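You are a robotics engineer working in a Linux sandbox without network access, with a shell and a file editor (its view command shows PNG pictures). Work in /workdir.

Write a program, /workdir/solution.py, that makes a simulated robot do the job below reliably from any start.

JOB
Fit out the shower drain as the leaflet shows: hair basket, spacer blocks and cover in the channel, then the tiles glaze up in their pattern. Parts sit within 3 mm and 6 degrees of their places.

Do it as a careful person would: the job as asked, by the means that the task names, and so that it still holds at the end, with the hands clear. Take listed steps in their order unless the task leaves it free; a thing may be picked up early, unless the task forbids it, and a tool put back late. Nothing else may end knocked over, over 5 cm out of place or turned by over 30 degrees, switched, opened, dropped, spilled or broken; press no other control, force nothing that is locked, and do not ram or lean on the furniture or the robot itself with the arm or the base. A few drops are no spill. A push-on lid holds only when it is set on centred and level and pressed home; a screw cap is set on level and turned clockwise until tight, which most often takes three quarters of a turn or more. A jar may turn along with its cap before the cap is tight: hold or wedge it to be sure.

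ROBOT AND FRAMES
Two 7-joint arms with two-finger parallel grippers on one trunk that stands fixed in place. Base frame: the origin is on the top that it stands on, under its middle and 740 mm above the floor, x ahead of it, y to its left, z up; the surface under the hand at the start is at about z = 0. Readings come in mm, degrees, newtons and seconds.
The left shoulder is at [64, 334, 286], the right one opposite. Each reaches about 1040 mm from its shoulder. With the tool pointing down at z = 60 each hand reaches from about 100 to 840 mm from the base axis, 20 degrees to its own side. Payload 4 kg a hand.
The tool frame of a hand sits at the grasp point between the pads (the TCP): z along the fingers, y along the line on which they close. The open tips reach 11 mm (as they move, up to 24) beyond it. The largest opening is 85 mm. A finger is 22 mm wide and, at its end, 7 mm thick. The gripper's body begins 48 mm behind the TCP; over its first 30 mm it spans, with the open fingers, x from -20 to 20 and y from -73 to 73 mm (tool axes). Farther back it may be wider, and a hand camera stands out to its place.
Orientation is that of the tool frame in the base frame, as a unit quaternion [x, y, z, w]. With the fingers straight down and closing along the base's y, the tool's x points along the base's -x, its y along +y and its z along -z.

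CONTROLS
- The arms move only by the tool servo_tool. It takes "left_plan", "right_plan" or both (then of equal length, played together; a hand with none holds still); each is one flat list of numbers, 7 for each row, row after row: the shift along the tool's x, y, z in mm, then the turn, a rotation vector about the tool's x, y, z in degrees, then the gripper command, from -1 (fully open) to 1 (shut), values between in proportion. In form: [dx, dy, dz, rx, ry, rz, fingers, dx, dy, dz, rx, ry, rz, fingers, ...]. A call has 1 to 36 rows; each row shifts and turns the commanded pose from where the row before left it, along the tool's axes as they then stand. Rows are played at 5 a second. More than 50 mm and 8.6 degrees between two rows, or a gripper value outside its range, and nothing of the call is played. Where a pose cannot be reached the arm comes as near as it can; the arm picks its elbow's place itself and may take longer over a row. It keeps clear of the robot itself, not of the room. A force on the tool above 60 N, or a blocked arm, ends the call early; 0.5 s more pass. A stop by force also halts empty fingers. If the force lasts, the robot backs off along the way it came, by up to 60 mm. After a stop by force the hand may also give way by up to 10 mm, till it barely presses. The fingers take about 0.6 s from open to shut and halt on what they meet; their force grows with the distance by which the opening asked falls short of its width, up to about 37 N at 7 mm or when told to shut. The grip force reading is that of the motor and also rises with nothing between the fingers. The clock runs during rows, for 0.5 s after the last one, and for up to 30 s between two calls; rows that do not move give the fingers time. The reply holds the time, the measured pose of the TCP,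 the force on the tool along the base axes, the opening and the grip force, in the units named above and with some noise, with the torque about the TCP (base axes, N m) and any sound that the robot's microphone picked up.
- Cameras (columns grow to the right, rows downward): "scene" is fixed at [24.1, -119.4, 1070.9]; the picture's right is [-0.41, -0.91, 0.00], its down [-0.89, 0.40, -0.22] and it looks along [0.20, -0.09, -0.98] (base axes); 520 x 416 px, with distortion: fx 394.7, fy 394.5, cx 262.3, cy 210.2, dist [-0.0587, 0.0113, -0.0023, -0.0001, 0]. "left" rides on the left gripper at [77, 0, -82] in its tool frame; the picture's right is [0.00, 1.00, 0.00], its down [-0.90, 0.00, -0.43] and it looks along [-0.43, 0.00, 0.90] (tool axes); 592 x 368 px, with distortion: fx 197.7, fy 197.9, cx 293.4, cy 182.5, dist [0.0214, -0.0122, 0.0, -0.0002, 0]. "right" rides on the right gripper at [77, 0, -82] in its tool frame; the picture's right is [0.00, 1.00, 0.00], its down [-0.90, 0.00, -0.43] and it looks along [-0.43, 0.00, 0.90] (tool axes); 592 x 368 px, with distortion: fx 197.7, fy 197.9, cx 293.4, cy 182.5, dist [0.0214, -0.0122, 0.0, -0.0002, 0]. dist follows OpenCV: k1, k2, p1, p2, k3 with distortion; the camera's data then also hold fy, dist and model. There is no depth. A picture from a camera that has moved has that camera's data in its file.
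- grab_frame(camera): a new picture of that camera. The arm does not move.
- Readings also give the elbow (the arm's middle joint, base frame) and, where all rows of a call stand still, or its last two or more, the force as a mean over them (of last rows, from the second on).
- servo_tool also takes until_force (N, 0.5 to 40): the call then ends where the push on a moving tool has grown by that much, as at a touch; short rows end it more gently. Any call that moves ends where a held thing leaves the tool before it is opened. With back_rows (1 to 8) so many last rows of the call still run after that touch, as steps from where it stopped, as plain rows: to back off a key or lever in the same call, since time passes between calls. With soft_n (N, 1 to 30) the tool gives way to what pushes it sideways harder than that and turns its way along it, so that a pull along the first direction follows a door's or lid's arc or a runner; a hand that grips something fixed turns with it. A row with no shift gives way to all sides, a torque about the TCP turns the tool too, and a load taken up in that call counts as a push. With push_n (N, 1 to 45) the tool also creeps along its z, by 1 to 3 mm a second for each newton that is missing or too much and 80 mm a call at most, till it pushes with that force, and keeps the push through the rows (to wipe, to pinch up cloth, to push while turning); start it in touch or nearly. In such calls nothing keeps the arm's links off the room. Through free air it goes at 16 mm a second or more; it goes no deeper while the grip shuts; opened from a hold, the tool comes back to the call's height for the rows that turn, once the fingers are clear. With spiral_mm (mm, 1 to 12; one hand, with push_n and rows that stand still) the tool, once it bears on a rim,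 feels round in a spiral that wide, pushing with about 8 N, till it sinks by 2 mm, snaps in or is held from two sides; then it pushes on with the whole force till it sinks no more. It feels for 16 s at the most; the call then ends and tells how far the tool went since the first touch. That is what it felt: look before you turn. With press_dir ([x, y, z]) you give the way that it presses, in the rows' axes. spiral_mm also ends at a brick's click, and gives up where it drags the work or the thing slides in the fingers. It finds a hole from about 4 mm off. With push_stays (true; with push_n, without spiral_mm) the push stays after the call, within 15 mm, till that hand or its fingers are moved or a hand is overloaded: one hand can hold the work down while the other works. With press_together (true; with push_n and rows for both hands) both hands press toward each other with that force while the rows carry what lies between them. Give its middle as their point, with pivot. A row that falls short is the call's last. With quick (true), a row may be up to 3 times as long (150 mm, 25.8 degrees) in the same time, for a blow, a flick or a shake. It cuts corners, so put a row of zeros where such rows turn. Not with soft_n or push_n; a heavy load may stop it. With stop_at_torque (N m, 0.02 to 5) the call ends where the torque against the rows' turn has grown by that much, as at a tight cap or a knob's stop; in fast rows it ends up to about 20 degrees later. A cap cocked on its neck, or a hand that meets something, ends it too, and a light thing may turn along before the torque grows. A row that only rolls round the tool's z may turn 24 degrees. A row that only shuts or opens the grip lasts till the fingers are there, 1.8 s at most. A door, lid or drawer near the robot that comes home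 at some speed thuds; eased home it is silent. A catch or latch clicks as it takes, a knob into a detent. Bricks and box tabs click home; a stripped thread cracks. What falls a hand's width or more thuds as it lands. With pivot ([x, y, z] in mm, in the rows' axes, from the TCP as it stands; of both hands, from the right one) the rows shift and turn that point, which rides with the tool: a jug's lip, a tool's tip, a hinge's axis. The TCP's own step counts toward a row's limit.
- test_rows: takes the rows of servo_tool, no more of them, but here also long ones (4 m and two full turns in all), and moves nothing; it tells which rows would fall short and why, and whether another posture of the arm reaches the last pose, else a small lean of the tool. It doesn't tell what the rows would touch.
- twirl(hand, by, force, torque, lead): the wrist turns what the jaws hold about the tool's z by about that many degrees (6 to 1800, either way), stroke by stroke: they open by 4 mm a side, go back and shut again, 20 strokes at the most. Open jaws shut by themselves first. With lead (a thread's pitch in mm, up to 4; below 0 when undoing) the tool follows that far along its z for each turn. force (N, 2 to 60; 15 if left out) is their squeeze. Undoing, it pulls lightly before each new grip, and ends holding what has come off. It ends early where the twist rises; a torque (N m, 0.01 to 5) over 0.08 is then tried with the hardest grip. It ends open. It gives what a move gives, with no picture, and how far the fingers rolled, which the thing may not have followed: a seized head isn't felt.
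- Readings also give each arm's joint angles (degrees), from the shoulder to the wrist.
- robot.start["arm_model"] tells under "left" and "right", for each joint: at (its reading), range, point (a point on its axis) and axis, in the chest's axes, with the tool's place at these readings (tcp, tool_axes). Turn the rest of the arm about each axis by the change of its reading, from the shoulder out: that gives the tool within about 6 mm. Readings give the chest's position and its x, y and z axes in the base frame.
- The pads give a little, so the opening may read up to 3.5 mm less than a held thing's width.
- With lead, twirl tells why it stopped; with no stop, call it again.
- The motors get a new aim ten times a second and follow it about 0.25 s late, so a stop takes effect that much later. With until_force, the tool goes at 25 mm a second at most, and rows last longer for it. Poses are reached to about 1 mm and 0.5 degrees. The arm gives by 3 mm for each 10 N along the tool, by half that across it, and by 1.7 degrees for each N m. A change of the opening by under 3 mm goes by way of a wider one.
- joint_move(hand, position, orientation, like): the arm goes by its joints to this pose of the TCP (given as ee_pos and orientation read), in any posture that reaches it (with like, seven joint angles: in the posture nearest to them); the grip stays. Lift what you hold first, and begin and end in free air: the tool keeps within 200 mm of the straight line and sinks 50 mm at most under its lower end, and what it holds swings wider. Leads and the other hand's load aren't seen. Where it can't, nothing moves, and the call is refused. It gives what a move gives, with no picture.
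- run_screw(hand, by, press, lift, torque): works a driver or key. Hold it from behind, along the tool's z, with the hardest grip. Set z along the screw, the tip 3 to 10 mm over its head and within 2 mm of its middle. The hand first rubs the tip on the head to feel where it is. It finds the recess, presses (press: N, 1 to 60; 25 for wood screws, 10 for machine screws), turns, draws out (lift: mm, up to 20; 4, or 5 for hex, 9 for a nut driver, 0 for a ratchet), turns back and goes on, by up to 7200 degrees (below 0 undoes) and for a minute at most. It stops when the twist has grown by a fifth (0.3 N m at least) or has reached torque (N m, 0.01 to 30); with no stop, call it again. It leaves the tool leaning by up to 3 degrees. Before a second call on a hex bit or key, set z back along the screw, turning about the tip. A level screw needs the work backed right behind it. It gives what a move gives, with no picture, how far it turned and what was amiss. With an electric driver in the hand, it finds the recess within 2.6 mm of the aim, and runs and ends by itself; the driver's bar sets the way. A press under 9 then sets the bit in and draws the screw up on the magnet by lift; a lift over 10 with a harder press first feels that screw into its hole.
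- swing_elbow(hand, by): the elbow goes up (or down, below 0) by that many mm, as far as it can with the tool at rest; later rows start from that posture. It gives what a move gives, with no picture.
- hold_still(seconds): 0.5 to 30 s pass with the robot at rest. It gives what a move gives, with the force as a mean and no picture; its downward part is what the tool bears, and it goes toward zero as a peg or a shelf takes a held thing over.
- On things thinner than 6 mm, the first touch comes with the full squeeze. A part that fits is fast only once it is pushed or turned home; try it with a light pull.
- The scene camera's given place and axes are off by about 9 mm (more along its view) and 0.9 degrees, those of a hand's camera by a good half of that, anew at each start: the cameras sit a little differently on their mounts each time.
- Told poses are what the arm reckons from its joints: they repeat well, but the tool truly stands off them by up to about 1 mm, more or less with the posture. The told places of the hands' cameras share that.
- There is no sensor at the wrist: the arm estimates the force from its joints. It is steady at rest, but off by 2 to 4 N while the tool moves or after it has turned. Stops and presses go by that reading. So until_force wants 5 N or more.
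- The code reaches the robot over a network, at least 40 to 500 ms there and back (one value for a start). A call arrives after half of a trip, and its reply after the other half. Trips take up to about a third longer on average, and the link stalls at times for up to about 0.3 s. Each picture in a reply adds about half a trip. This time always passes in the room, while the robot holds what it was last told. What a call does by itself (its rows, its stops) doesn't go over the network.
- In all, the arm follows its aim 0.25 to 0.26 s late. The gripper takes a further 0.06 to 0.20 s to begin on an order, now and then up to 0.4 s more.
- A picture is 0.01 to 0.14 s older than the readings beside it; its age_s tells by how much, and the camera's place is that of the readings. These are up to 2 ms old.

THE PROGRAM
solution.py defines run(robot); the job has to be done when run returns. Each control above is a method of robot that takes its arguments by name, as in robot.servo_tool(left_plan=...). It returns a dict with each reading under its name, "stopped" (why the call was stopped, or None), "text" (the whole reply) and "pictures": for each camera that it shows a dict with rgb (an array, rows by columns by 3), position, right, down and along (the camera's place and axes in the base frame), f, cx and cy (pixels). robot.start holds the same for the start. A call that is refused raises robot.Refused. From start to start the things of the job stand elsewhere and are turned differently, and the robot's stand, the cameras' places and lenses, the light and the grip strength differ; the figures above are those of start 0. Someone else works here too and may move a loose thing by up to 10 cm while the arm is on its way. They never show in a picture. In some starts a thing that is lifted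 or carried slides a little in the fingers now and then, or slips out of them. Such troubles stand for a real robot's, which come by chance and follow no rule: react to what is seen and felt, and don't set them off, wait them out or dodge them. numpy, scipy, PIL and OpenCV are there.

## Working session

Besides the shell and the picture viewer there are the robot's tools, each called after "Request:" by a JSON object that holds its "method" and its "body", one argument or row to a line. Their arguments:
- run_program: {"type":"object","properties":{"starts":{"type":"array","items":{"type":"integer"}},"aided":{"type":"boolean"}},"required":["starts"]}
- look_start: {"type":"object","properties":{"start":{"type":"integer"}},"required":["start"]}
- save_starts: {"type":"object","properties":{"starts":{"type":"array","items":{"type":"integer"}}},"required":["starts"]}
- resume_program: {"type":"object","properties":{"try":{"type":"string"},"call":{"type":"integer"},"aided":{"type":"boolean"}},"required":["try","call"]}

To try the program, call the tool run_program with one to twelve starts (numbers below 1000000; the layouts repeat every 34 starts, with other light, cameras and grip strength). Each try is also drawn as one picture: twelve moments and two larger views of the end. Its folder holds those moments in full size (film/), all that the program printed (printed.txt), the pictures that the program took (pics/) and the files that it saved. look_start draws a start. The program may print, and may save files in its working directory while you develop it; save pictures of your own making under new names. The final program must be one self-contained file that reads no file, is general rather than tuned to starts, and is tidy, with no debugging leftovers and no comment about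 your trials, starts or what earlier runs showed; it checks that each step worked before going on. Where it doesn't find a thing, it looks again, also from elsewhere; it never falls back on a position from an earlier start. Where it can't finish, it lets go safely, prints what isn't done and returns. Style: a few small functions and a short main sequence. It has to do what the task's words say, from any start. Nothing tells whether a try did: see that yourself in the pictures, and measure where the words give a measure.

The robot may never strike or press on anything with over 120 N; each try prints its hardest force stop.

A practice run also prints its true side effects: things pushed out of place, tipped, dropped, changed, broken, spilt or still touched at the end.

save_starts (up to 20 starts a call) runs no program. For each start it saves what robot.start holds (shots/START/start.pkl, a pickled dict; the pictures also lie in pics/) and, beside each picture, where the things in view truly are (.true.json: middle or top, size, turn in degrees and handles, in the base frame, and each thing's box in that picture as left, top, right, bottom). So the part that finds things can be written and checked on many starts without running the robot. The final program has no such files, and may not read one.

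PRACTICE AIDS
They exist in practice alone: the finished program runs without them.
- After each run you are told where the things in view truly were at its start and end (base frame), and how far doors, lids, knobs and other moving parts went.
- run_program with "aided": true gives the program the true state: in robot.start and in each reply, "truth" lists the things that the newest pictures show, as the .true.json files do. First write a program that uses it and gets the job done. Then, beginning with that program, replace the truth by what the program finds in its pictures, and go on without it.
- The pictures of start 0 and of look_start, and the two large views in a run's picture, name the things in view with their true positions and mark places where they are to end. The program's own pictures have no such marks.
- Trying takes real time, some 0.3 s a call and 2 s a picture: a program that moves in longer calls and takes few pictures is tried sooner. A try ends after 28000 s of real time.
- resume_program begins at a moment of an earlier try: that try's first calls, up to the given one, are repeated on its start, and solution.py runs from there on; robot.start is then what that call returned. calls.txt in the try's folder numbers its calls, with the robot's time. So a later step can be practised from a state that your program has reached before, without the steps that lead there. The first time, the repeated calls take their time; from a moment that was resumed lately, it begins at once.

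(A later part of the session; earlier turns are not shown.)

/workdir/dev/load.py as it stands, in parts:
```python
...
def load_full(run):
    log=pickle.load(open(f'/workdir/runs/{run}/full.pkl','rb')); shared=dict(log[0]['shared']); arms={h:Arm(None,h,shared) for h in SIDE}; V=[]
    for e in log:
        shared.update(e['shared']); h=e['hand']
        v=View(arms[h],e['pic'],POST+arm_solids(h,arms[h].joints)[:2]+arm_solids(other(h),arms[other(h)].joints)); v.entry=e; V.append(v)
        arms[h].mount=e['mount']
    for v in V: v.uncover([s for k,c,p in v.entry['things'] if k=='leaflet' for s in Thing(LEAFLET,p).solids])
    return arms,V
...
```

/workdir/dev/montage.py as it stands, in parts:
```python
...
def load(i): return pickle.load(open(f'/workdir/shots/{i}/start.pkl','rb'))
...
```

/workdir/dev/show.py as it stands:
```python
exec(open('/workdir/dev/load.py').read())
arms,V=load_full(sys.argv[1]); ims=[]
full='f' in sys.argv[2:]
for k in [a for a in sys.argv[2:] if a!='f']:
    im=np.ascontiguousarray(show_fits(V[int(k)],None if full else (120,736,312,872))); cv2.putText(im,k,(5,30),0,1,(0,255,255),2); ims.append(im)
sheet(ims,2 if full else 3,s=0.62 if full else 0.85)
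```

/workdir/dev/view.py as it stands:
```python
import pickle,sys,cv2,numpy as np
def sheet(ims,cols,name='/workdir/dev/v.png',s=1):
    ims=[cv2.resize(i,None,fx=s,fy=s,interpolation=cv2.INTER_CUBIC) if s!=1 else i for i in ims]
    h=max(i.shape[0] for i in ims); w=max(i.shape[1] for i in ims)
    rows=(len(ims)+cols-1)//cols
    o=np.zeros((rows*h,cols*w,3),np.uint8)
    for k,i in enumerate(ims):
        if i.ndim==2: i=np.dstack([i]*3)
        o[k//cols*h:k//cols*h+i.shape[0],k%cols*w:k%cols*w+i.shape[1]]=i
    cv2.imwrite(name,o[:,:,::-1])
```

```bash
cd /workdir; grep -v '^ *[0-9.]*     [lr] ' runs/009_start8/dbg.txt | cut -c1-190 | sed -n 14,140p
```

```text
found blue tile (286.8 47.4 0.0 | 18.9)
found leaflet (493.4 236.1 0.0 | 0.3)
 281.9 PLAN hair basket (57.1 -105.0 0.0 | -0.1) -> (295.3 -384.1 12.0 | 30.0) left tilt -10 lean 10 cost 2.0 14 True doubt 0
 322.8  v32 hair basket True (58.3 -103.0 0.0 | -0.1) d [1.22 1.92 0.   0.   0.   0.  ] [0.91 0.86 0.69 0.78 0.92]
 326.8  v33 hair basket True (57.9 -102.8 0.0 | -0.1) d [-0.42  0.27  0.    0.    0.    0.  ] [0.85 0.8  0.81 0.74 0.73]
 338.1  v34 hair basket True (294.5 -384.5 100.3 | 29.8) d [-1.18  0.13  0.41 -1.03  0.14  0.  ] [ nan 0.6  0.79 0.88 0.56]
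 338.1  v34 channel True (293.6 -381.9 0.7 | -90.0) d [-2.17 -1.71  0.71  0.    0.   -0.  ] [0.88 0.57  nan 0.69 0.87]
 340.7  v35 hair basket True (293.0 -382.5 59.6 | 30.2) d [-0.28 -0.21  0.13 -0.23  0.12 -0.  ] [ nan 0.6  0.84 0.88 0.5 ]
 340.7  v35 channel True (293.6 -381.4 1.4 | -89.9) d [-0.49 -0.04  0.65  0.    0.    0.13] [0.88 0.61  nan 0.53 0.88]
 353.8  v36 hair basket True (294.2 -382.3 12.5 | 30.3) d [ 0.02 -1.15 -0.19  0.31 -0.03 -0.  ] [ nan  nan  nan  nan 0.88]
 353.8  v36 channel True (293.7 -381.4 1.2 | -89.9) d [-0.04  0.07 -0.18  0.    0.   -0.02] [0.86 0.63  nan 0.61 0.69]
 355.3 SEAT hair basket True [ 0.9   0.56 -0.66] yaw 30.2 tip 0.4
 355.3 PLAN spacer block (179.2 -173.3 0.0 | 31.3) -> (293.9 -492.7 47.2 | 0.1) right tilt 17 lean 17 cost 2.9 22 True doubt 0
 369.7  v37 spacer block True (179.8 -173.8 0.0 | 31.9) d [ 0.23 -0.75  0.    0.    0.    0.58] [0.9  0.88 0.69 0.84 0.93]
 373.7  v38 spacer block True (179.3 -173.8 0.0 | 31.3) d [-0.36  0.26  0.    0.    0.   -0.65] [0.9  0.76 0.77 0.68 0.93]
 384.8  v39 spacer block True (293.8 -494.1 99.7 | 0.0) d [-0.22 -0.44 -0.07 -0.12  0.25 -0.12] [0.65  nan  nan  nan 0.93]
 384.8  v39 channel True (295.5 -384.6 0.9 | -90.3) d [ 3.17  1.8  -0.24  0.    0.   -0.44] [0.73 0.83 0.73 0.74 0.74]
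 387.1  v40 spacer block True (294.6 -495.0 68.3 | -0.4) d [ 0.05 -0.14  0.1   0.04  0.18 -0.16] [0.6  0.7   nan  nan 0.93]
 387.1  v40 channel True (295.8 -384.4 1.8 | -90.4) d [-0.14  0.37  0.82  0.    0.   -0.08] [0.79 0.93  nan 0.65 0.6 ]
 392.7  v41 spacer block True (295.1 -496.7 62.7 | -0.4) d [-0.05 -0.27 -0.03 -0.14  0.    0.03] [0.75 0.7   nan  nan 0.93]
 392.7  v41 channel True (296.5 -384.3 2.2 | -90.4) d [-0.15  0.63  0.48  0.    0.   -0.01] [0.74 0.88  nan 0.63 0.51]
 401.6  v42 spacer block True (295.8 -495.2 46.6 | 0.1) d [ 1.07  0.16 -0.07 -0.15  0.12  0.25] [ nan 0.92 0.85 0.88 0.93]
 401.6  v42 channel True (296.2 -384.4 2.0 | -90.3) d [ 0.14 -0.22 -0.24  0.    0.    0.08] [0.78 0.84  nan 0.68 0.6 ]
 402.8 SEAT spacer block True [ 0.17  0.49 -1.42] yaw 0.4 tip 0.2
 402.8 PLAN spacer block (144.2 -90.4 0.0 | -69.1) -> (296.9 -273.1 48.0 | -0.3) left tilt 0 lean 0 cost 1.1 22 True doubt 0
 414.0  v43 spacer block True (143.5 -89.4 0.0 | -69.2) d [-1.27 -0.25  0.    0.    0.   -0.11] [0.75 0.84 0.77 0.88 0.93]
 418.0  v44 spacer block True (143.5 -89.3 0.0 | -69.1) d [-0.09  0.04  0.    0.    0.    0.08] [0.75 0.84 0.77 0.76 0.93]
 428.1  v45 spacer block True (297.0 -272.9 100.1 | -0.4) d [-0.23 -0.04 -0.11 -0.05  0.23  0.04] [0.55  nan  nan  nan 0.91]
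 428.1  v45 channel True (293.5 -383.0 0.7 | -89.9) d [-1.39 -2.73 -1.35  0.    0.    0.38] [0.9  0.88 0.66 0.8  0.78]
 430.4  v46 spacer block True (293.7 -271.5 67.7 | 0.1) d [ 0.16  0.36 -0.17  0.02  0.23  0.1 ] [0.55  nan  nan  nan 0.91]
 430.4  v46 channel True (293.5 -382.5 0.2 | -89.9) d [-0.53 -0.05 -0.45  0.    0.    0.08] [ nan 0.92 0.67 0.71 0.81]
 440.3  v47 spacer block True (294.6 -272.0 46.4 | 0.0) d [ 0.24 -0.27  0.08 -0.04  0.01 -0.13] [0.85 0.92 0.85 0.92 0.93]
 440.3  v47 channel True (293.4 -382.8 0.3 | -89.9) d [ 0.31 -0.04  0.1   0.    0.   -0.01] [ nan 0.88 0.71 0.69 0.76]
 441.8 SEAT spacer block True [ 1.35 -0.55  0.09] yaw -0.1 tip 0.3
 441.8 PLAN cover (404.9 -402.5 0.0 | 88.1) -> (293.4 -382.8 60.3 | -89.9) right tilt 10 lean 10 cost 4.0 53 True doubt 0
 458.7  v48 cover True (404.7 -402.7 0.0 | 87.9) d [-0.25  0.27  0.    0.    0.   -0.13] [ nan 0.52 0.89 0.69  nan]
 462.7  v49 cover True (405.5 -403.0 0.0 | 87.8) d [-0.3  -0.85  0.    0.    0.   -0.1 ] [ nan 0.58  nan 0.89  nan]
 478.6  v50 cover True (293.2 -385.2 101.6 | -90.1) d [ 2.7  -0.04  1.8   0.63 -0.18 -0.15] [ nan 0.76  nan 0.63  nan]
 478.6  v50 channel False (293.4 -382.8 0.3 | -89.9) d [ 0.  0.  0.  0.  0. -0.] [nan nan nan nan nan]
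 480.7  v51 cover True (293.6 -382.9 74.6 | -90.0) d [-0.   -0.28  0.06 -0.03 -0.05  0.03] [ nan 0.81  nan 0.59  nan]
 480.7  v51 channel False (293.4 -382.8 0.3 | -89.9) d [ 0.  0.  0.  0.  0. -0.] [ nan 0.82  nan 0.27  nan]
 485.9  v52 cover True (293.2 -383.9 70.7 | -89.7) d [ 0.9   0.07  0.39  0.17  0.04 -0.06] [ nan 0.8   nan 0.63  nan]
 485.9  v52 channel True (291.4 -382.5 2.0 | -89.8) d [-0.32 -2.09  1.73  0.    0.    0.1 ] [ nan 0.94  nan 0.43  nan]
 494.0  v53 cover True (291.5 -382.1 62.4 | -89.7) d [-0.38  0.18 -0.57  0.28 -0.23  0.36] [ nan 0.89 0.88 0.67  nan]
 494.0  v53 channel True (291.5 -383.3 2.4 | -89.9) d [ 0.8   0.09  0.34  0.    0.   -0.13] [ nan 0.59  nan 0.5   nan]
 495.1 SEAT cover True [-1.19  0.06  0.01] yaw 0.3 tip 0.5
 495.1 PLAN green tile (395.4 -163.0 0.0 | 3.2) -> (291.6 -406.6 65.5 | -89.7) right tilt 0 lean 0 cost 2.2 45 True doubt 0
 500.6  v54 green tile True (394.6 -163.2 0.0 | 2.6) d [-0.85 -0.11  0.    0.    0.   -0.62] [0.89 0.81 0.81 0.76  nan]
 504.6  v55 green tile True (394.9 -163.0 0.0 | 2.3) d [ 0.32  0.16  0.    0.    0.   -0.31] [0.89 0.81 0.86 0.86  nan]
 514.1  v56 green tile True (292.3 -406.8 100.7 | -89.2) d [-0.11  0.84 -0.21 -0.25  0.09  0.58] [0.75  nan 0.61  nan  nan]
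 514.1  v56 cover True (291.9 -382.6 62.6 | -89.6) d [ 0.53  0.35  0.18  0.   -0.    0.01] [ nan 0.93  nan 0.69  nan]
 515.7  v57 green tile True (290.8 -407.2 82.5 | -89.8) d [ 0.2  -1.12 -0.34  0.01  0.16 -0.25] [0.81 0.64 0.47  nan  nan]
 515.7  v57 cover True (292.0 -381.7 62.3 | -89.7) d [-0.92  0.1  -0.25 -0.   -0.   -0.04] [ nan 0.94  nan 0.79  nan]
 521.0  v58 green tile True (292.4 -406.2 75.1 | -90.0) d [-0.68  0.17 -0.34  0.08 -0.1  -0.21] [0.86  nan 0.79  nan  nan]
 521.0  v58 cover True (291.9 -378.9 62.5 | -89.7) d [-2.75 -0.01  0.23 -0.   -0.   -0.05] [ nan 0.92  nan 0.81  nan]
 529.2  v59 green tile True (291.9 -405.4 67.0 | -89.8) d [ 2.74  0.4   0.53 -0.12  0.35 -0.25] [0.86 0.86 0.71 0.62  nan]
 529.2  v59 cover True (291.9 -379.4 62.7 | -89.6) d [ 0.5   0.01  0.12 -0.   -0.    0.12] [ nan 0.9   nan 0.71  nan]
 530.3 SEAT green tile True [ 1.48 -0.22  1.15] yaw -0.2 tip 0.3
 530.3 PLAN green tile (341.7 -86.9 0.0 | -16.5) -> (291.8 -354.9 65.5 | -89.6) left tilt -10 lean 10 cost 1.8 45 True doubt 0
 543.1  v60 green tile True (339.9 -86.1 0.0 | -16.2) d [-1.93  0.23  0.    0.    0.    0.23] [0.89 0.67 0.81 0.76  nan]
 547.1  v61 green tile True (339.9 -85.9 0.0 | -16.3) d [-0.07  0.18  0.    0.    0.   -0.02] [0.89 0.62 0.9  0.76  nan]
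 557.7  v62 green tile True (290.3 -354.3 99.4 | -89.9) d [-0.29 -1.12 -1.17 -0.3  -0.14 -0.2 ] [0.78 0.58 0.89  nan  nan]
 557.7  v62 cover True (290.6 -379.1 62.8 | -89.6) d [-0.37 -1.35  0.13  0.    0.   -0.04] [ nan 0.89  nan 0.85  nan]
 559.4  v63 green tile True (291.4 -354.6 82.7 | -89.9) d [ 0.    0.33 -0.54  0.01 -0.13  0.02] [0.86 0.58 0.89  nan  nan]
 559.4  v63 cover True (290.7 -379.1 62.6 | -89.7) d [ 0.    0.13 -0.18  0.   -0.   -0.05] [ nan 0.92  nan 0.8   nan]
 568.0  v64 green tile True (291.1 -354.9 63.5 | -90.0) d [ 0.54  0.46 -0.55 -0.26 -0.38 -0.08] [0.9  0.9  0.81 0.81  nan]
 568.0  v64 cover True (290.7 -378.9 62.6 | -89.7) d [-0.21  0.01  0.04  0.    0.    0.03] [ nan 0.92  nan 0.79  nan]
 569.1 SEAT green tile True [ 0.59  0.51 -1.95] yaw -0.3 tip 0.6
 569.1 PLAN white tile (191.0 -369.8 0.0 | -26.2) -> (370.0 -80.0 0.0 | 45.0) left tilt -10 lean 10 cost 7.6 45 False doubt 0
 578.0  v65 white tile True (189.7 -367.8 0.0 | -26.5) d [-2.04  1.18  0.    0.    0.   -0.27] [0.9  0.9  0.9  0.89  nan]
 582.0  v66 white tile True (189.9 -367.3 0.0 | -26.3) d [-0.09  0.58  0.    0.    0.    0.21] [0.9  0.9  0.9  0.78  nan]
 592.2  v67 white tile True (369.7 -79.4 99.5 | 44.0) d [ 0.57  0.72 -0.56 -1.46 -0.22 -0.95] [ nan 0.89  nan 0.47  nan]
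 596.6  v68 white tile True (369.3 -79.5 11.1 | 45.9) d [-0.62  0.34 -0.56  1.02 -0.12  0.96] [ nan 0.89  nan 0.92  nan]
 604.5  v69 white tile True (369.7 -80.1 -1.4 | 45.3) d [ 0.03  0.56 -0.65 -0.11  0.01 -0.1 ] [0.9  0.9  0.9  0.72  nan]
 606.3 PLAN white tile (369.7 -80.1 -1.4 | 45.3) -> (291.2 -452.3 66.1 | -89.7) right tilt 0 lean 0 cost 1.6 45 True doubt 0
 619.1  v70 white tile True (371.6 -82.3 -1.4 | 45.3) d [-0.21 -2.98  0.    0.   -0.   -0.01] [0.67 0.9  0.9  0.86  nan]
 623.1  v71 white tile True (371.1 -82.7 -1.4 | 45.2) d [-0.6  0.1 -0.   0.  -0.  -0.1] [0.75 0.9  0.57 0.9   nan]
 634.6  v72 white tile True (289.8 -453.1 101.3 | -89.3) d [ 0.38 -0.86  0.03 -0.06  0.45  0.19] [0.92  nan 0.83  nan  nan]
 634.6  v72 cover True (291.6 -380.9 62.5 | -89.4) d [ 2.06  0.85 -0.14 -0.   -0.    0.24] [0.78 0.93  nan 0.68  nan]
 636.2  v73 white tile True (292.6 -454.4 82.6 | -90.4) d [ 0.56 -0.24  0.06  0.38  0.11 -0.68] [0.92  nan 0.89  nan  nan]
 636.2  v73 cover True (291.5 -381.9 62.2 | -89.4) d [ 1.03 -0.07 -0.35  0.   -0.   -0.03] [0.52 0.95  nan 0.82  nan]
 645.0  v74 white tile True (292.9 -455.6 65.0 | -89.5) d [ 0.34  0.27 -0.35  0.09 -1.5  -0.15] [0.9  0.81 0.9  0.86  nan]
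 645.0  v74 cover True (291.7 -381.3 61.8 | -89.4) d [-0.61  0.13 -0.33  0.   -0.    0.02] [0.78 0.96  nan 0.78  nan]
 646.0 SEAT white tile True [ 0.83  0.53 -0.31] yaw -0.1 tip 1.6
 646.0 PLAN white tile (487.0 -51.2 0.0 | -3.8) -> (290.9 -307.8 64.4 | 0.6) left tilt 0 lean 0 cost 1.6 45 True doubt 0
 654.4  v75 white tile True (485.3 -49.8 0.0 | -3.8) d [-1.77  1.29  0.    0.    0.   -0.  ] [0.9  0.9  0.9  0.64  nan]
 658.4  v76 white tile True (485.2 -49.5 0.0 | -3.7) d [-0.09  0.3   0.    0.    0.    0.07] [0.86 0.9  0.9  0.64  nan]
 667.3  v77 white tile True (289.5 -307.3 99.3 | 0.7) d [-0.66  0.9  -0.43  0.51  0.21  0.18] [ nan 0.83  nan 0.89  nan]
 667.3  v77 cover True (290.9 -381.0 62.0 | -89.6) d [-0.34 -0.8   0.21  0.    0.   -0.13] [ nan 0.9  0.82 0.9   nan]
 669.0  v78 white tile True (290.2 -307.4 81.6 | 0.4) d [-0.44  0.02 -0.86  0.16  0.07 -0.32] [0.8  0.83  nan 0.89  nan]
 669.0  v78 cover True (290.6 -381.5 61.9 | -89.7) d [ 0.49 -0.3  -0.14  0.    0.   -0.12] [ nan 0.92 0.69 0.92  nan]
 677.4  v79 white tile True (289.9 -309.1 64.5 | 0.0) d [-0.33 -1.14 -0.96 -2.2   0.19 -0.32] [0.81 0.9  0.9  0.9   nan]
 677.4  v79 cover True (290.5 -381.0 61.9 | -89.6) d [-0.53 -0.02  0.02  0.    0.    0.06] [ nan 0.94 0.72 0.79  nan]
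 678.4 SEAT white tile True [ 1.61 -0.19  0.04] yaw -0.4 tip 2.4
 678.4 PLAN blue tile (252.8 -101.3 0.0 | -48.8) -> (291.3 -503.4 65.6 | -179.6) right tilt 0 lean 0 cost 1.7 45 True doubt 0
 691.2  v80 blue tile True (253.4 -101.7 0.0 | -49.8) d [ 0.63  0.2   0.    0.    0.   -0.93] [0.86 0.89 0.9  0.81  nan]
 695.2  v81 blue tile True (252.9 -102.1 0.0 | -49.2) d [ 0.05 -0.67  0.    0.    0.    0.6 ] [0.81 0.92 0.86 0.71  nan]
 706.6  v82 blue tile True (290.0 -504.2 99.9 | 180.0) d [ 0.97  0.7  -0.54  1.42 -0.2  -0.35] [ nan 0.75 0.7  0.79  nan]
 706.6  v82 cover True (291.6 -379.7 62.2 | -89.6) d [-1.25  1.09  0.31 -0.    0.    0.02] [0.88 0.9   nan 0.83  nan]
 708.2  v83 blue tile True (293.0 -501.7 82.9 | -179.8) d [-0.09 -0.02 -0.21  0.08 -0.18 -0.27] [ nan 0.67 0.6  0.89  nan]
 708.2  v83 cover True (291.5 -379.3 62.2 | -89.6) d [-0.36 -0.15 -0.04  0.    0.    0.03] [0.88 0.82  nan 0.8   nan]
 716.7  v84 blue tile True (292.6 -502.8 66.4 | -179.1) d [-0.11  0.3   1.72 -6.52  0.12  0.4 ] [0.57 0.81 0.9  0.43  nan]
 716.7  v84 cover True (291.5 -379.2 62.1 | -89.6) d [-0.19  0.03 -0.11 -0.    0.   -0.02] [0.9  0.93  nan 0.75  nan]
 717.8 SEAT blue tile False [1.14 0.25 0.57] yaw 0.5 tip 6.9
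 717.8 PLAN blue tile (292.6 -502.8 66.4 | -179.1) -> (292.4 -501.6 65.8 | -179.6) right tilt 0 lean 0 cost 2.4 45 True doubt 0
 721.0  v85 blue tile True (292.6 -502.0 66.5 | -179.0) d [ 0.03 -0.78  0.   -0.    0.    0.11] [0.52 0.86 0.86 0.86  nan]
 722.5  v86 blue tile True (292.3 -501.9 66.5 | -179.3) d [ 0.24 -0.13  0.   -0.    0.   -0.27] [0.57 0.81 0.9  0.9   nan]
 729.3  v87 blue tile True (292.5 -506.8 100.1 | -178.7) d [ 0.2   5.44 -0.68 -1.02 -1.5   1.02] [0.6  0.36 0.82 0.76  nan]
 729.3  v87 cover True (291.6 -379.4 62.0 | -89.5) d [ 0.21  0.08 -0.05 -0.   -0.    0.06] [0.88 0.89  nan 0.8   nan]
 731.0  v88 blue tile True (291.0 -501.8 82.8 | -179.4) d [ 1.06 -0.66 -0.1  -0.67  0.03 -0.17] [0.5  0.64 0.58 0.84  nan]
 731.0  v88 cover True (291.3 -381.8 61.8 | -89.4) d [ 2.48 -0.27 -0.24  0.   -0.    0.1 ] [0.88 0.89  nan 0.7   nan]
 737.4  v89 blue tile True (292.4 -507.6 76.2 | 179.9) d [ 0.93  1.68  0.04  0.03  0.11 -0.47] [0.73 0.67 0.62 0.35  nan]
 737.4  v89 cover True (291.7 -379.3 62.2 | -89.4) d [-2.53  0.36  0.39  0.    0.    0.04] [0.88 0.64  nan  nan  nan]
 742.9  v90 blue tile True (293.3 -499.0 76.3 | 179.5) d [-0.28 -2.63  0.08  0.98  0.11 -1.05] [ nan 0.67 0.62 0.37  nan]
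 742.9  v90 cover True (291.8 -381.9 61.8 | -89.2) d [ 2.57  0.14 -0.41 -0.    0.    0.21] [0.8  0.78  nan 0.64  nan]
 748.7  v91 blue tile True (294.5 -511.2 77.3 | -178.8) d [-1.54  6.28  0.91 -4.31  0.78  0.51] [0.5  0.92 0.58 0.35  nan]
 748.7  v91 cover False (291.8 -381.9 61.8 | -89.2) d [ 0.  0.  0. -0.  0. -0.] [0.88  nan  nan 0.7   nan]
 754.8  v92 blue tile True (293.5 -502.0 78.6 | -179.9) d [ 0.21 -2.47 -0.15 -0.19  0.32 -0.76] [0.73 0.44 0.73 0.35  nan]
 754.8  v92 cover True (292.2 -381.8 61.9 | -89.3) d [-0.06  0.41  0.1  -0.    0.   -0.09] [0.82 0.8   nan 0.8   nan]
 759.9  v93 blue tile True (293.2 -504.0 78.3 | -178.4) d [ 0.59 -1.72 -0.1  -0.05  0.06  0.98] [0.82 0.53 0.75 0.32  nan]
 759.9  v93 cover True (292.4 -381.7 61.8 | -89.3) d [-0.15  0.16 -0.13  0.    0.   -0.03] [0.93  nan  nan  nan  nan]
 765.5 TROUBLE the blue tile does not go down into its place
 789.4 FOUND blue tile (292.0 -502.8 71.5 | -0.2) [-0.01 -0.09  1.  ]
 789.4 SEAT blue tile False [-1.33 -1.82  6.04] yaw -0.9 tip 5.0
 789.4 PLAN blue tile (292.0 -502.8 71.5 | -0.2) -> (293.9 -504.1 65.5 | 0.7) right tilt 0 lean 0 cost 2.8 45 True doubt 1
 795.8  v97 blue tile True (292.6 -502.7 71.5 | -0.7) d [ 0.57  0.12  0.    0.    0.   -0.57] [0.86 0.86 0.67 0.86  nan]
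 797.2  v98 blue tile True (292.2 -502.8 71.5 | -1.0) d [-0.35 -0.18 -0.   -0.   -0.   -0.28] [0.81 0.86 0.76 0.75  nan]
```

View /workdir/runs/009_start8/film.png

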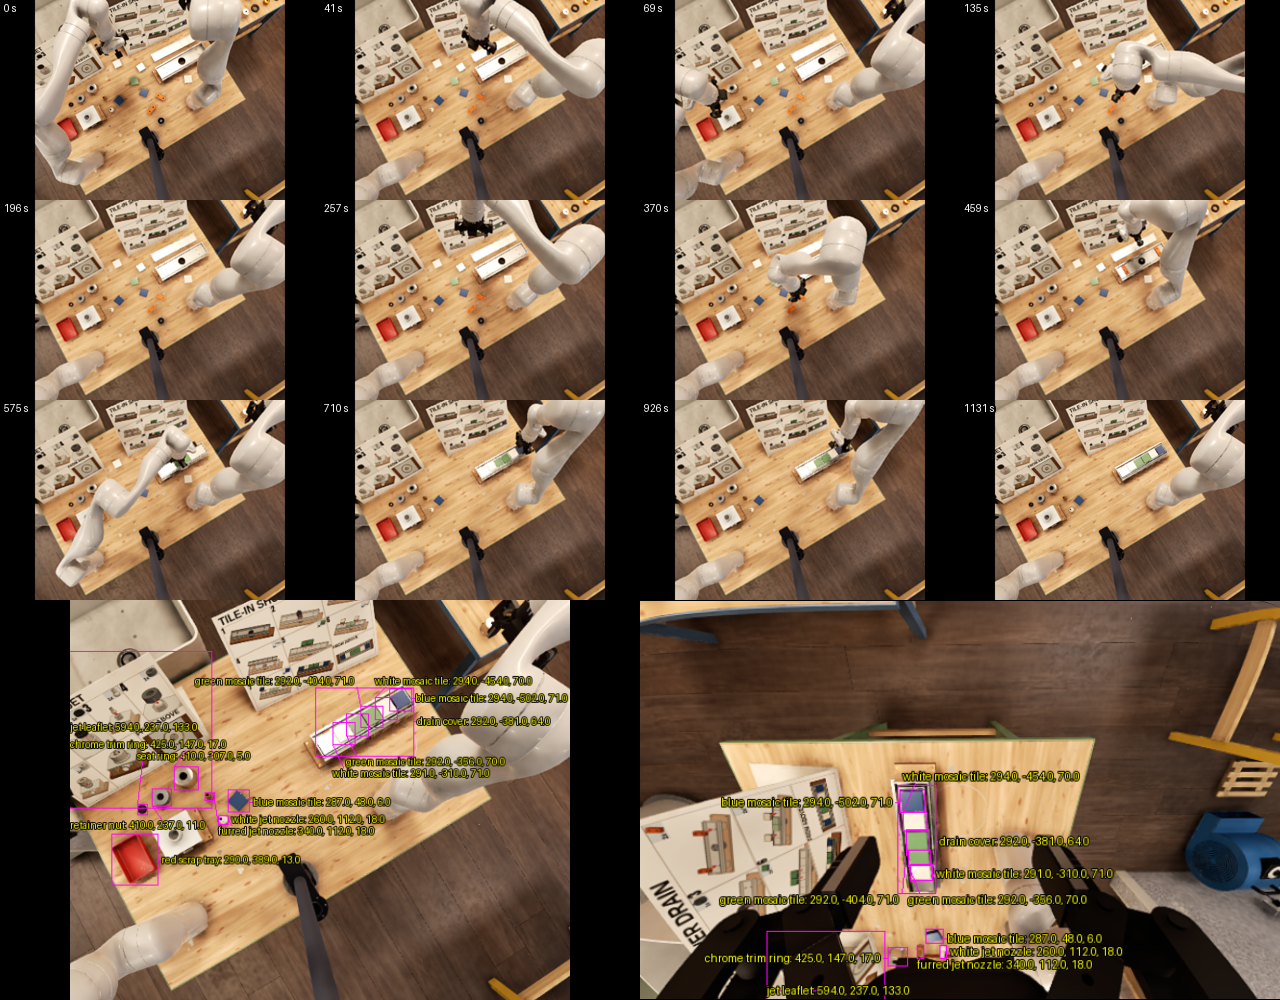

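```bash
cd /workdir && python3 dev/show.py 009_start8 49 50 51 53 f && cp dev/v.png dev/v1.png && python3 dev/show.py 009_start8 56 57 58 59 63 64
```

```text
(no output)
```

View /workdir/dev/v1.png

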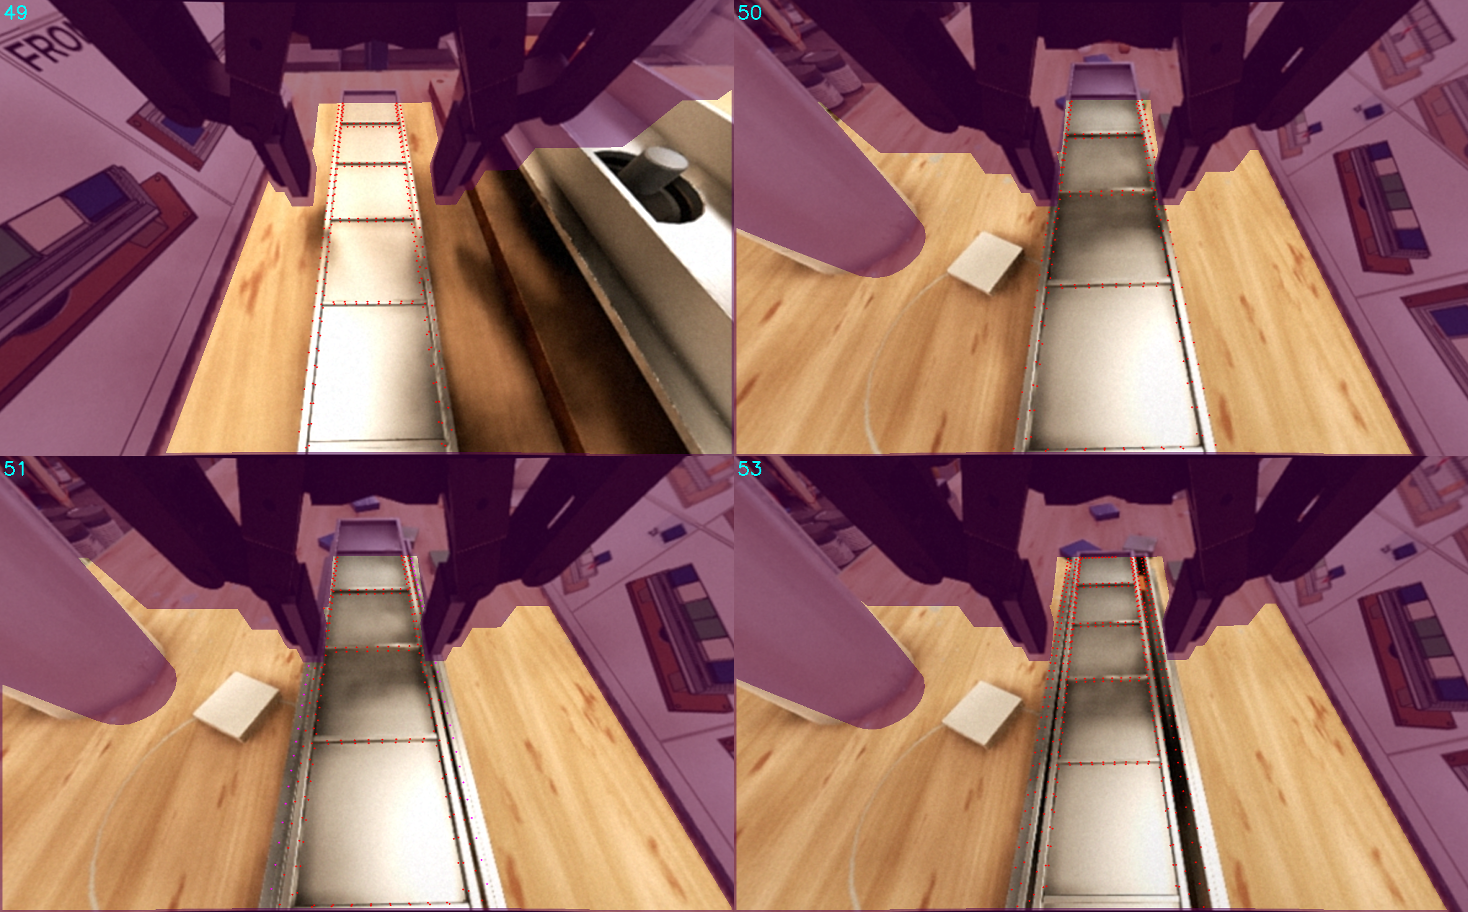

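View /workdir/dev/v.png

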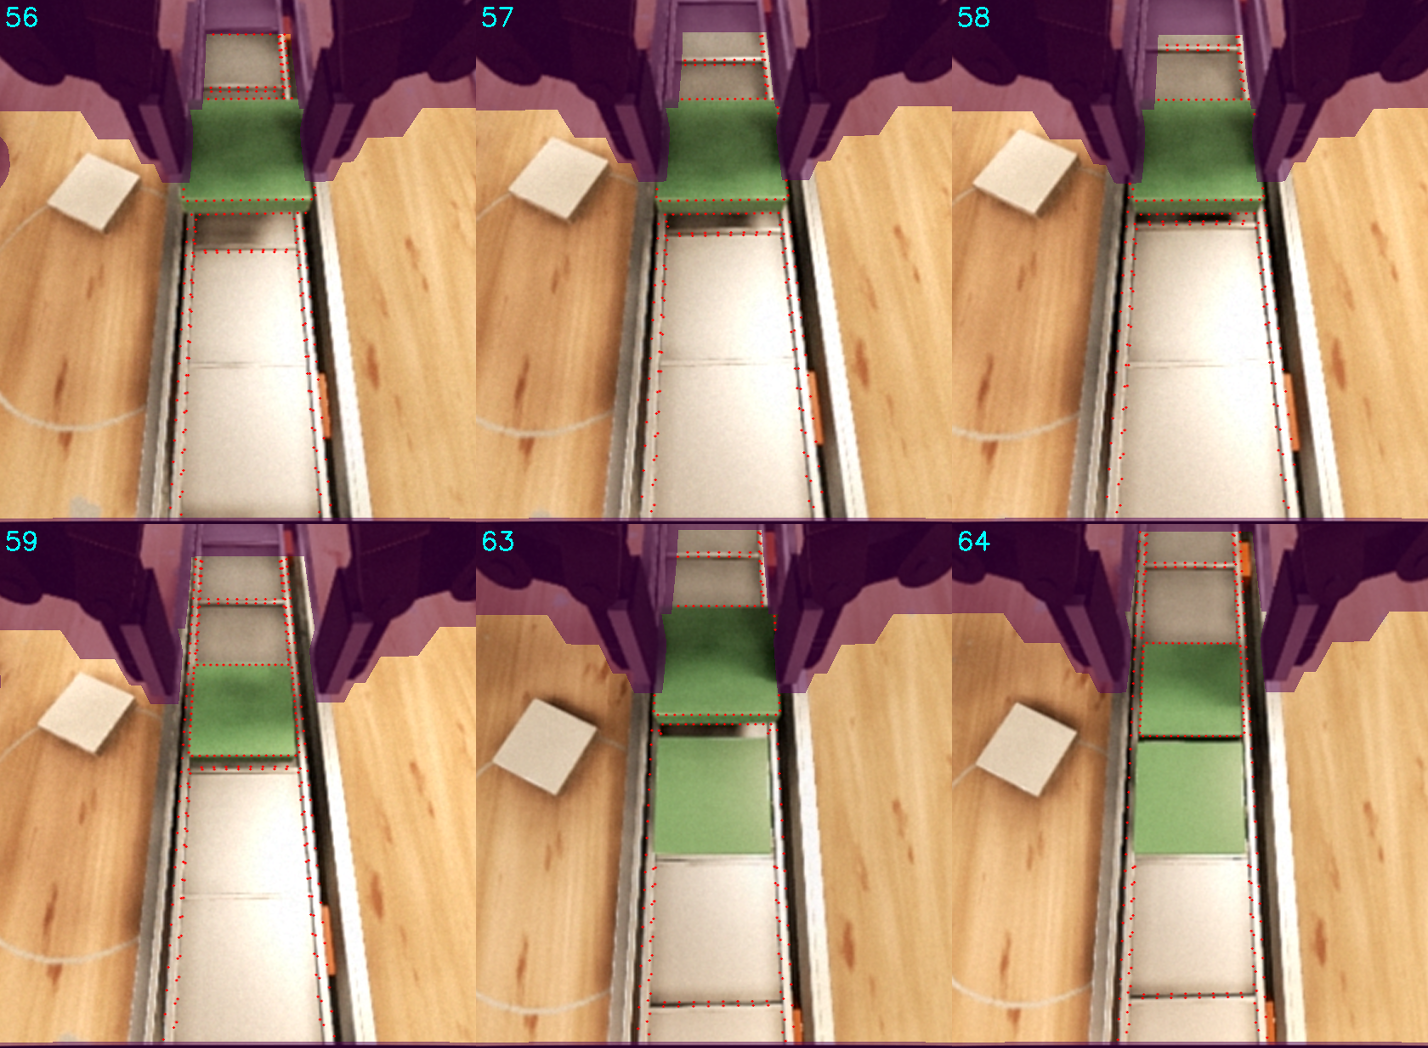

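```bash
cd /workdir && awk '$1>=455 && $1<=570' runs/009_start8/dbg.txt | cut -c1-170
```

```text
 458.7  v48 cover True (404.7 -402.7 0.0 | 87.9) d [-0.25  0.27  0.    0.    0.   -0.13] [ nan 0.52 0.89 0.69  nan]
 462.7     r ok  [ 404.8 -402.    47.2] miss [ 0.04 -0.18 -0.82] op 62.9 F [-0.6  0.2  1.5]  G
 462.7  v49 cover True (405.5 -403.0 0.0 | 87.8) d [-0.3  -0.85  0.    0.    0.   -0.1 ] [ nan 0.58  nan 0.89  nan]
 464.2     r ok  [ 405.6 -402.1   34.7] miss [ 0.1  -0.38 -0.48] op 62.9 F [0.1 0.9 0.2]  G
 465.6     r ok  [ 405.3 -401.7   25.4] miss [-0.14 -0.17 -0.44] op 62.9 F [ 0.1 -0.6 -0.1]  G
 467.3     r ok  [ 405.1 -401.8   25.5] miss [-0.34 -0.27 -0.34] op 53.6 F [-0.2 -0.1  0.3]  
 469.3     r ok  [ 404.9 -401.5  125.7] miss [-0.2   0.3  -0.36] op 53.6 F [-0.1 -0.4 -5. ]  
 478.6  v50 cover True (293.2 -385.2 101.6 | -90.1) d [ 2.7  -0.04  1.8   0.63 -0.18 -0.15] [ nan 0.76  nan 0.63  nan]
 478.6  v50 channel False (293.4 -382.8 0.3 | -89.9) d [ 0.  0.  0.  0.  0. -0.] [nan nan nan nan nan]
 480.7     r ok  [ 294.6 -381.5   98.2] miss [ 0.22  0.15 -0.  ] op 53.6 F [-1.1  1.5 -1.5]  G
 480.7  v51 cover True (293.6 -382.9 74.6 | -90.0) d [-0.   -0.28  0.06 -0.03 -0.05  0.03] [ nan 0.81  nan 0.59  nan]
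 480.7  v51 channel False (293.4 -382.8 0.3 | -89.9) d [ 0.  0.  0.  0.  0. -0.] [ nan 0.82  nan 0.27  nan]
 482.4     r ok  [ 294.1 -381.2   91.3] miss [-0.13  0.33  0.35] op 53.6 F [-1.9  0.1 -1.1]  
 483.4     r ok  [ 294.8 -382.3   87.2] miss [ 0.21 -0.59 -0.4 ] op 53.6 F [-1.5 -0.9 -1.9]  
 484.9     r NO  [ 294.6 -380.7   86.1] miss [0.36 0.09 3.75] op 53.6 F [ 0.7  1.5 -3.2] stopped in row 4 (right hand): the force on the tool changed by as much as was as
 485.9     r ok  [ 294.1 -381.5   93.9] miss [-0.5 -0.8 -0.2] op 53.6 F [ 0.5  1.7 -3.7]  
 485.9  v52 cover True (293.2 -383.9 70.7 | -89.7) d [ 0.9   0.07  0.39  0.17  0.04 -0.06] [ nan 0.8   nan 0.63  nan]
 485.9  v52 channel True (291.4 -382.5 2.0 | -89.8) d [-0.32 -2.09  1.73  0.    0.    0.1 ] [ nan 0.94  nan 0.43  nan]
 487.2     r ok  [ 291.7 -379.8   91.9] miss [-1.16 -0.45 -0.58] op 53.6 F [ 0.8  1.2 -3.3]  
 488.2     r ok  [ 293.2 -380.8   89.7] miss [-0.31 -1.1  -0.17] op 53.6 F [ 0.2  0.1 -2.7]  
 490.0     r NO  [ 292.3 -380.1   86.2] miss [-0.37 -1.05  2.76] op 53.6 F [ 1.2 -0.2 -2.6] stopped in row 6 (right hand): the force on the tool changed by as much as was
 490.8     r ok  [ 292.3 -380.1   86.2] miss [0. 0. 0.] op 53.6 F [ 0.9 -0.3 -2.6]  
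 492.4     r ok  [ 292.3 -380.1   86.2] miss [0. 0. 0.] op 60.8 F [0.  0.4 0.2]  
 494.0     r ok  [ 292.5 -380.5  110.8] miss [ 0.2 -0.4 -0.4] op 60.8 F [ 0.4  1.1 -1.3]  
 494.0  v53 cover True (291.5 -382.1 62.4 | -89.7) d [-0.38  0.18 -0.57  0.28 -0.23  0.36] [ nan 0.89 0.88 0.67  nan]
 494.0  v53 channel True (291.5 -383.3 2.4 | -89.9) d [ 0.8   0.09  0.34  0.    0.   -0.13] [ nan 0.59  nan 0.5   nan]
 495.1     r ok  [ 292.9 -380.8  124.2] miss [ 0.4  -0.3  -0.25] op 60.8 F [ 0.1  0.6 -1. ]  
 495.1 SEAT cover True [-1.19  0.06  0.01] yaw 0.3 tip 0.5
 495.1 PLAN green tile (395.4 -163.0 0.0 | 3.2) -> (291.6 -406.6 65.5 | -89.7) right tilt 0 lean 0 cost 2.2 45 True doubt 0
 496.6     r ok  [ 292.9 -380.6  124. ] miss [ 0.4  -0.1  -0.45] op 54.7 F [ 0.   0.7 -0.9]  
 500.6  v54 green tile True (394.6 -163.2 0.0 | 2.6) d [-0.85 -0.11  0.    0.    0.   -0.62] [0.89 0.81 0.81 0.76  nan]
 504.6     r ok  [ 394.2 -163.2   50.3] miss [-0.26 -0.25  0.61] op 54.7 F [-0.3 -0.1  1. ]  G
 504.6  v55 green tile True (394.9 -163.0 0.0 | 2.3) d [ 0.32  0.16  0.    0.    0.   -0.31] [0.89 0.81 0.86 0.86  nan]
 506.0     r ok  [ 394.6 -163.1   35.7] miss [-0.53 -0.31  0.32] op 54.7 F [0.8 2.3 0.5]  G
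 507.2     r ok  [ 394.9 -162.4   26.9] miss [-0.5   0.32  0.23] op 54.7 F [-1.1 -0.6  0.6]  G
 508.9     r ok  [ 395.  -162.5   27.1] miss [-0.4   0.22  0.43] op 45.2 F [-1.  -0.8  0.4]  
 510.9     r ok  [ 394.6 -162.2  128.2] miss [-0.4   0.3   0.54] op 45.2 F [-0.5 -1.  -1.3]  
 514.1  v56 green tile True (292.3 -406.8 100.7 | -89.2) d [-0.11  0.84 -0.21 -0.25  0.09  0.58] [0.75  nan 0.61  nan  nan]
 514.1  v56 cover True (291.9 -382.6 62.6 | -89.6) d [ 0.53  0.35  0.18  0.   -0.    0.01] [ nan 0.93  nan 0.69  nan]
 515.7     r ok  [ 291.3 -407.   110.2] miss [-0.28 -0.22  0.55] op 45.2 F [-0.3  0.   0.6]  G
 515.7  v57 green tile True (290.8 -407.2 82.5 | -89.8) d [ 0.2  -1.12 -0.34  0.01  0.16 -0.25] [0.81 0.64 0.47  nan  nan]
 515.7  v57 cover True (292.0 -381.7 62.3 | -89.7) d [-0.92  0.1  -0.25 -0.   -0.   -0.04] [ nan 0.94  nan 0.79  nan]
 517.4     r ok  [ 293.  -405.5  102. ] miss [ 0.13  0.21 -0.56] op 45.2 F [ 0.7 -0.1  0.5]  
 518.2     r ok  [ 292.8 -405.9  100.2] miss [ 0.35  0.24 -0.47] op 45.2 F [-0.4  0.7  0.6]  
 520.0     r NO  [ 293.6 -406.1   95.4] miss [1.36 0.07 3.82] op 45.2 F [ 0.6 -0.5 -0.1] stopped in row 6 (right hand): the force on the tool changed by as much as was as
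 521.0     r ok  [ 292.5 -406.5  103.1] miss [-1.1 -0.4 -0.3] op 45.2 F [ 0.7 -1.3 -2.8]  
 521.0  v58 green tile True (292.4 -406.2 75.1 | -90.0) d [-0.68  0.17 -0.34  0.08 -0.1  -0.21] [0.86  nan 0.79  nan  nan]
 521.0  v58 cover True (291.9 -378.9 62.5 | -89.7) d [-2.75 -0.01  0.23 -0.   -0.   -0.05] [ nan 0.92  nan 0.81  nan]
 522.2     r ok  [ 292.5 -403.8  104. ] miss [-1.02 -0.3   0.04] op 45.2 F [ 1.1 -0.9 -1.6]  
 523.2     r ok  [ 292.8 -404.   100.3] miss [-0.64 -0.4  -0.33] op 45.2 F [ 0.5 -0.1 -2. ]  
 525.4     r NO  [ 291.8 -403.1   94.4] miss [-1.26  0.4   2.41] op 45.2 F [ 1.1 -1.4  0.4] stopped in row 7 (right hand): the force on the tool changed by as much as was
 526.2     r ok  [ 291.8 -403.1   94.4] miss [0. 0. 0.] op 45.2 F [ 1.1 -1.4  0.3]  
 527.6     r ok  [ 291.8 -403.1   94.4] miss [0. 0. 0.] op 52.8 F [ 1.5 -1.1 -0.7]  
 529.2     r ok  [ 292.2 -403.7  119.8] miss [ 0.4 -0.6  0.4] op 52.8 F [0.6 0.8 0. ]  
 529.2  v59 green tile True (291.9 -405.4 67.0 | -89.8) d [ 2.74  0.4   0.53 -0.12  0.35 -0.25] [0.86 0.86 0.71 0.62  nan]
 529.2  v59 cover True (291.9 -379.4 62.7 | -89.6) d [ 0.5   0.01  0.12 -0.   -0.    0.12] [ nan 0.9   nan 0.71  nan]
 530.3     r ok  [ 292.7 -404.   126.5] miss [ 0.5  -0.3   0.01] op 52.8 F [ 0.5  0.4 -0.4]  
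 530.3 SEAT green tile True [ 1.48 -0.22  1.15] yaw -0.2 tip 0.3
 530.3 PLAN green tile (341.7 -86.9 0.0 | -16.5) -> (291.8 -354.9 65.5 | -89.6) left tilt -10 lean 10 cost 1.8 45 True doubt 0
 532.0     l ok  [340.4 299.9 400.3] miss [ 0.4 -0.1  0.3] op 54.7 F [-0.8  0.2 -1.1]  
 543.1  v60 green tile True (339.9 -86.1 0.0 | -16.2) d [-1.93  0.23  0.    0.    0.    0.23] [0.89 0.67 0.81 0.76  nan]
 547.1     l ok  [338.2 -85.9  51.2] miss [-0.18 -0.3   0.16] op 54.7 F [-0.1  0.   0.8]  G
 547.1  v61 green tile True (339.9 -85.9 0.0 | -16.3) d [-0.07  0.18  0.    0.    0.   -0.02] [0.89 0.62 0.9  0.76  nan]
 548.5     l ok  [338.2 -85.4  37.9] miss [-0.61 -0.13  0.48] op 54.7 F [-0.5  0.8 -1.2]  G
 549.9     l ok  [338.7 -85.4  29.2] miss [-0.54  0.04  1.11] op 54.7 F [ 0.5 -0.7  1.1]  G
 551.3     l ok  [338.6 -85.3  29.1] miss [-0.64  0.14  1.01] op 44.8 F [ 0.1 -0.4  0.6]  
 553.3     l ok  [338.2 -85.4 128.3] miss [-0.4  -0.1   0.89] op 44.8 F [ 1.5  0.1 -0.9]  
 557.7  v62 green tile True (290.3 -354.3 99.4 | -89.9) d [-0.29 -1.12 -1.17 -0.3  -0.14 -0.2 ] [0.78 0.58 0.89  nan  nan]
 557.7  v62 cover True (290.6 -379.1 62.8 | -89.6) d [-0.37 -1.35  0.13  0.    0.   -0.04] [ nan 0.89  nan 0.85  nan]
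 559.4     l ok  [ 292.  -353.3  113.5] miss [0.36 0.37 0.68] op 44.8 F [ 0.3 -0.1  0.5]  G
 559.4  v63 green tile True (291.4 -354.6 82.7 | -89.9) d [ 0.    0.33 -0.54  0.01 -0.13  0.02] [0.86 0.58 0.89  nan  nan]
 559.4  v63 cover True (290.7 -379.1 62.6 | -89.7) d [ 0.    0.13 -0.18  0.   -0.   -0.05] [ nan 0.92  nan 0.8   nan]
 561.0     l ok  [ 291.2 -353.9  105.5] miss [ 0.3  -0.19 -0.09] op 44.8 F [ 0.1 -0.2  0. ]  
 562.0     l ok  [ 291.4 -353.7  102.9] miss [ 0.44 -0.55 -0.45] op 44.8 F [0.8 0.5 0.8]  
 564.0     l ok  [ 291.2 -353.1   94.9] miss [ 0.39 -0.31  0.18] op 44.8 F [-1.   0.3 -0.1]  G
 564.8     l ok  [ 291.2 -353.1   95. ] miss [0.  0.  0.1] op 44.8 F [-1.2  0.4 -0.2]  
 566.4     l ok  [ 291.2 -353.1   95. ] miss [0.  0.  0.1] op 52.8 F [-1.   0.8  0.5]  
 568.0     l ok  [ 291.7 -353.1  120.2] miss [0.5 0.  0.2] op 52.8 F [-0.3  1.2 -0.7]  
 568.0  v64 green tile True (291.1 -354.9 63.5 | -90.0) d [ 0.54  0.46 -0.55 -0.26 -0.38 -0.08] [0.9  0.9  0.81 0.81  nan]
 568.0  v64 cover True (290.7 -378.9 62.6 | -89.7) d [-0.21  0.01  0.04  0.    0.    0.03] [ nan 0.92  nan 0.79  nan]
 569.1     l ok  [ 292.4 -353.   126. ] miss [ 0.7   0.1  -0.17] op 52.8 F [ 0.5  0.2 -1.3]  
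 569.1 SEAT green tile True [ 0.59  0.51 -1.95] yaw -0.3 tip 0.6
 569.1 PLAN white tile (191.0 -369.8 0.0 | -26.2) -> (370.0 -80.0 0.0 | 45.0) left tilt -10 lean 10 cost 7.6 45 False doubt 0
```

```bash
cd /workdir && ls runs/009_start8 | head; ls runs/009_start8/pics | head -5; ls runs/009_start8/pics | wc -l; head -c 900 shots/8/pics/000_scene.true.json; du -sh runs; df -h /workdir | tail -1; head -5 runs/009_start8/calls.txt
```

```text
calls.txt
dbg.txt
film
film.png
full.pkl
pics
printed.txt
solution.py
000_left.json
000_left.png
000_right.json
000_right.png
000_scene.json
278
{"time_s": 0.0, "things": [{"name": "hair basket", "centre": [59.0, -104.0, 23.0], "size": [41.0, 41.0, 46.0], "yaw": 168.0, "tilt": 0, "foot_top_z": [0.0, 47.0], "box": [255, 243, 270, 259]}, {"name": "spacer block", "centre": [145.0, -90.0, 7.0], "size": [22.0, 58.0, 14.0], "yaw": -159.0, "tilt": 0, "foot_top_z": [0.0, 14.0], "box": [232, 217, 252, 238]}, {"name": "spacer block", "centre": [179.0, -173.0, 7.0], "size": [22.0, 58.0, 14.0], "yaw": -58.0, "tilt": 0, "foot_top_z": [0.0, 14.0], "box": [250, 194, 273, 210]}, {"name": "drain cover", "centre": [404.0, -401.0, 4.0], "size": [298.0, 53.0, 8.0], "yaw": -92.0, "tilt": 0, "foot_top_z": [0.0, 9.0], "box": [240, 71, 335, 129]}, {"name": "blue mosaic tile", "centre": [253.0, -101.0, 6.0], "size": [45.0, 45.0, 11.0], "yaw": -49.0, "tilt": 0, "foot_top_z": [0.0, 11.0], "box": [216, 183, 237, 203]}, {"name": "white mosaic tile", "centre"715M	runs
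/dev/vda        252G  2.3G   79G   3% /
1 1.0 s servo_tool
2 1.8 s servo_tool
3 4.9 s joint_move
4 20.0 s joint_move
5 20.1 s grab_frame
```

```bash
cd /workdir && cat > dev/t14.py <<'E'
exec(open('/workdir/dev/load.py').read())
arms,V=load_full(sys.argv[1])
ims=[]
for k in map(int,sys.argv[2:]):
    v=V[k]; raw=v.entry['pic']['rgb'][::-1,::-1]
    ims.append(cv2.resize(np.ascontiguousarray(raw[60:368,200:400]),None,fx=3.5,fy=3.5,interpolation=cv2.INTER_CUBIC))
sheet(ims,len(ims),s=1)
E
python3 dev/t14.py 009_start8 49 84
```

```text
(no output)
```

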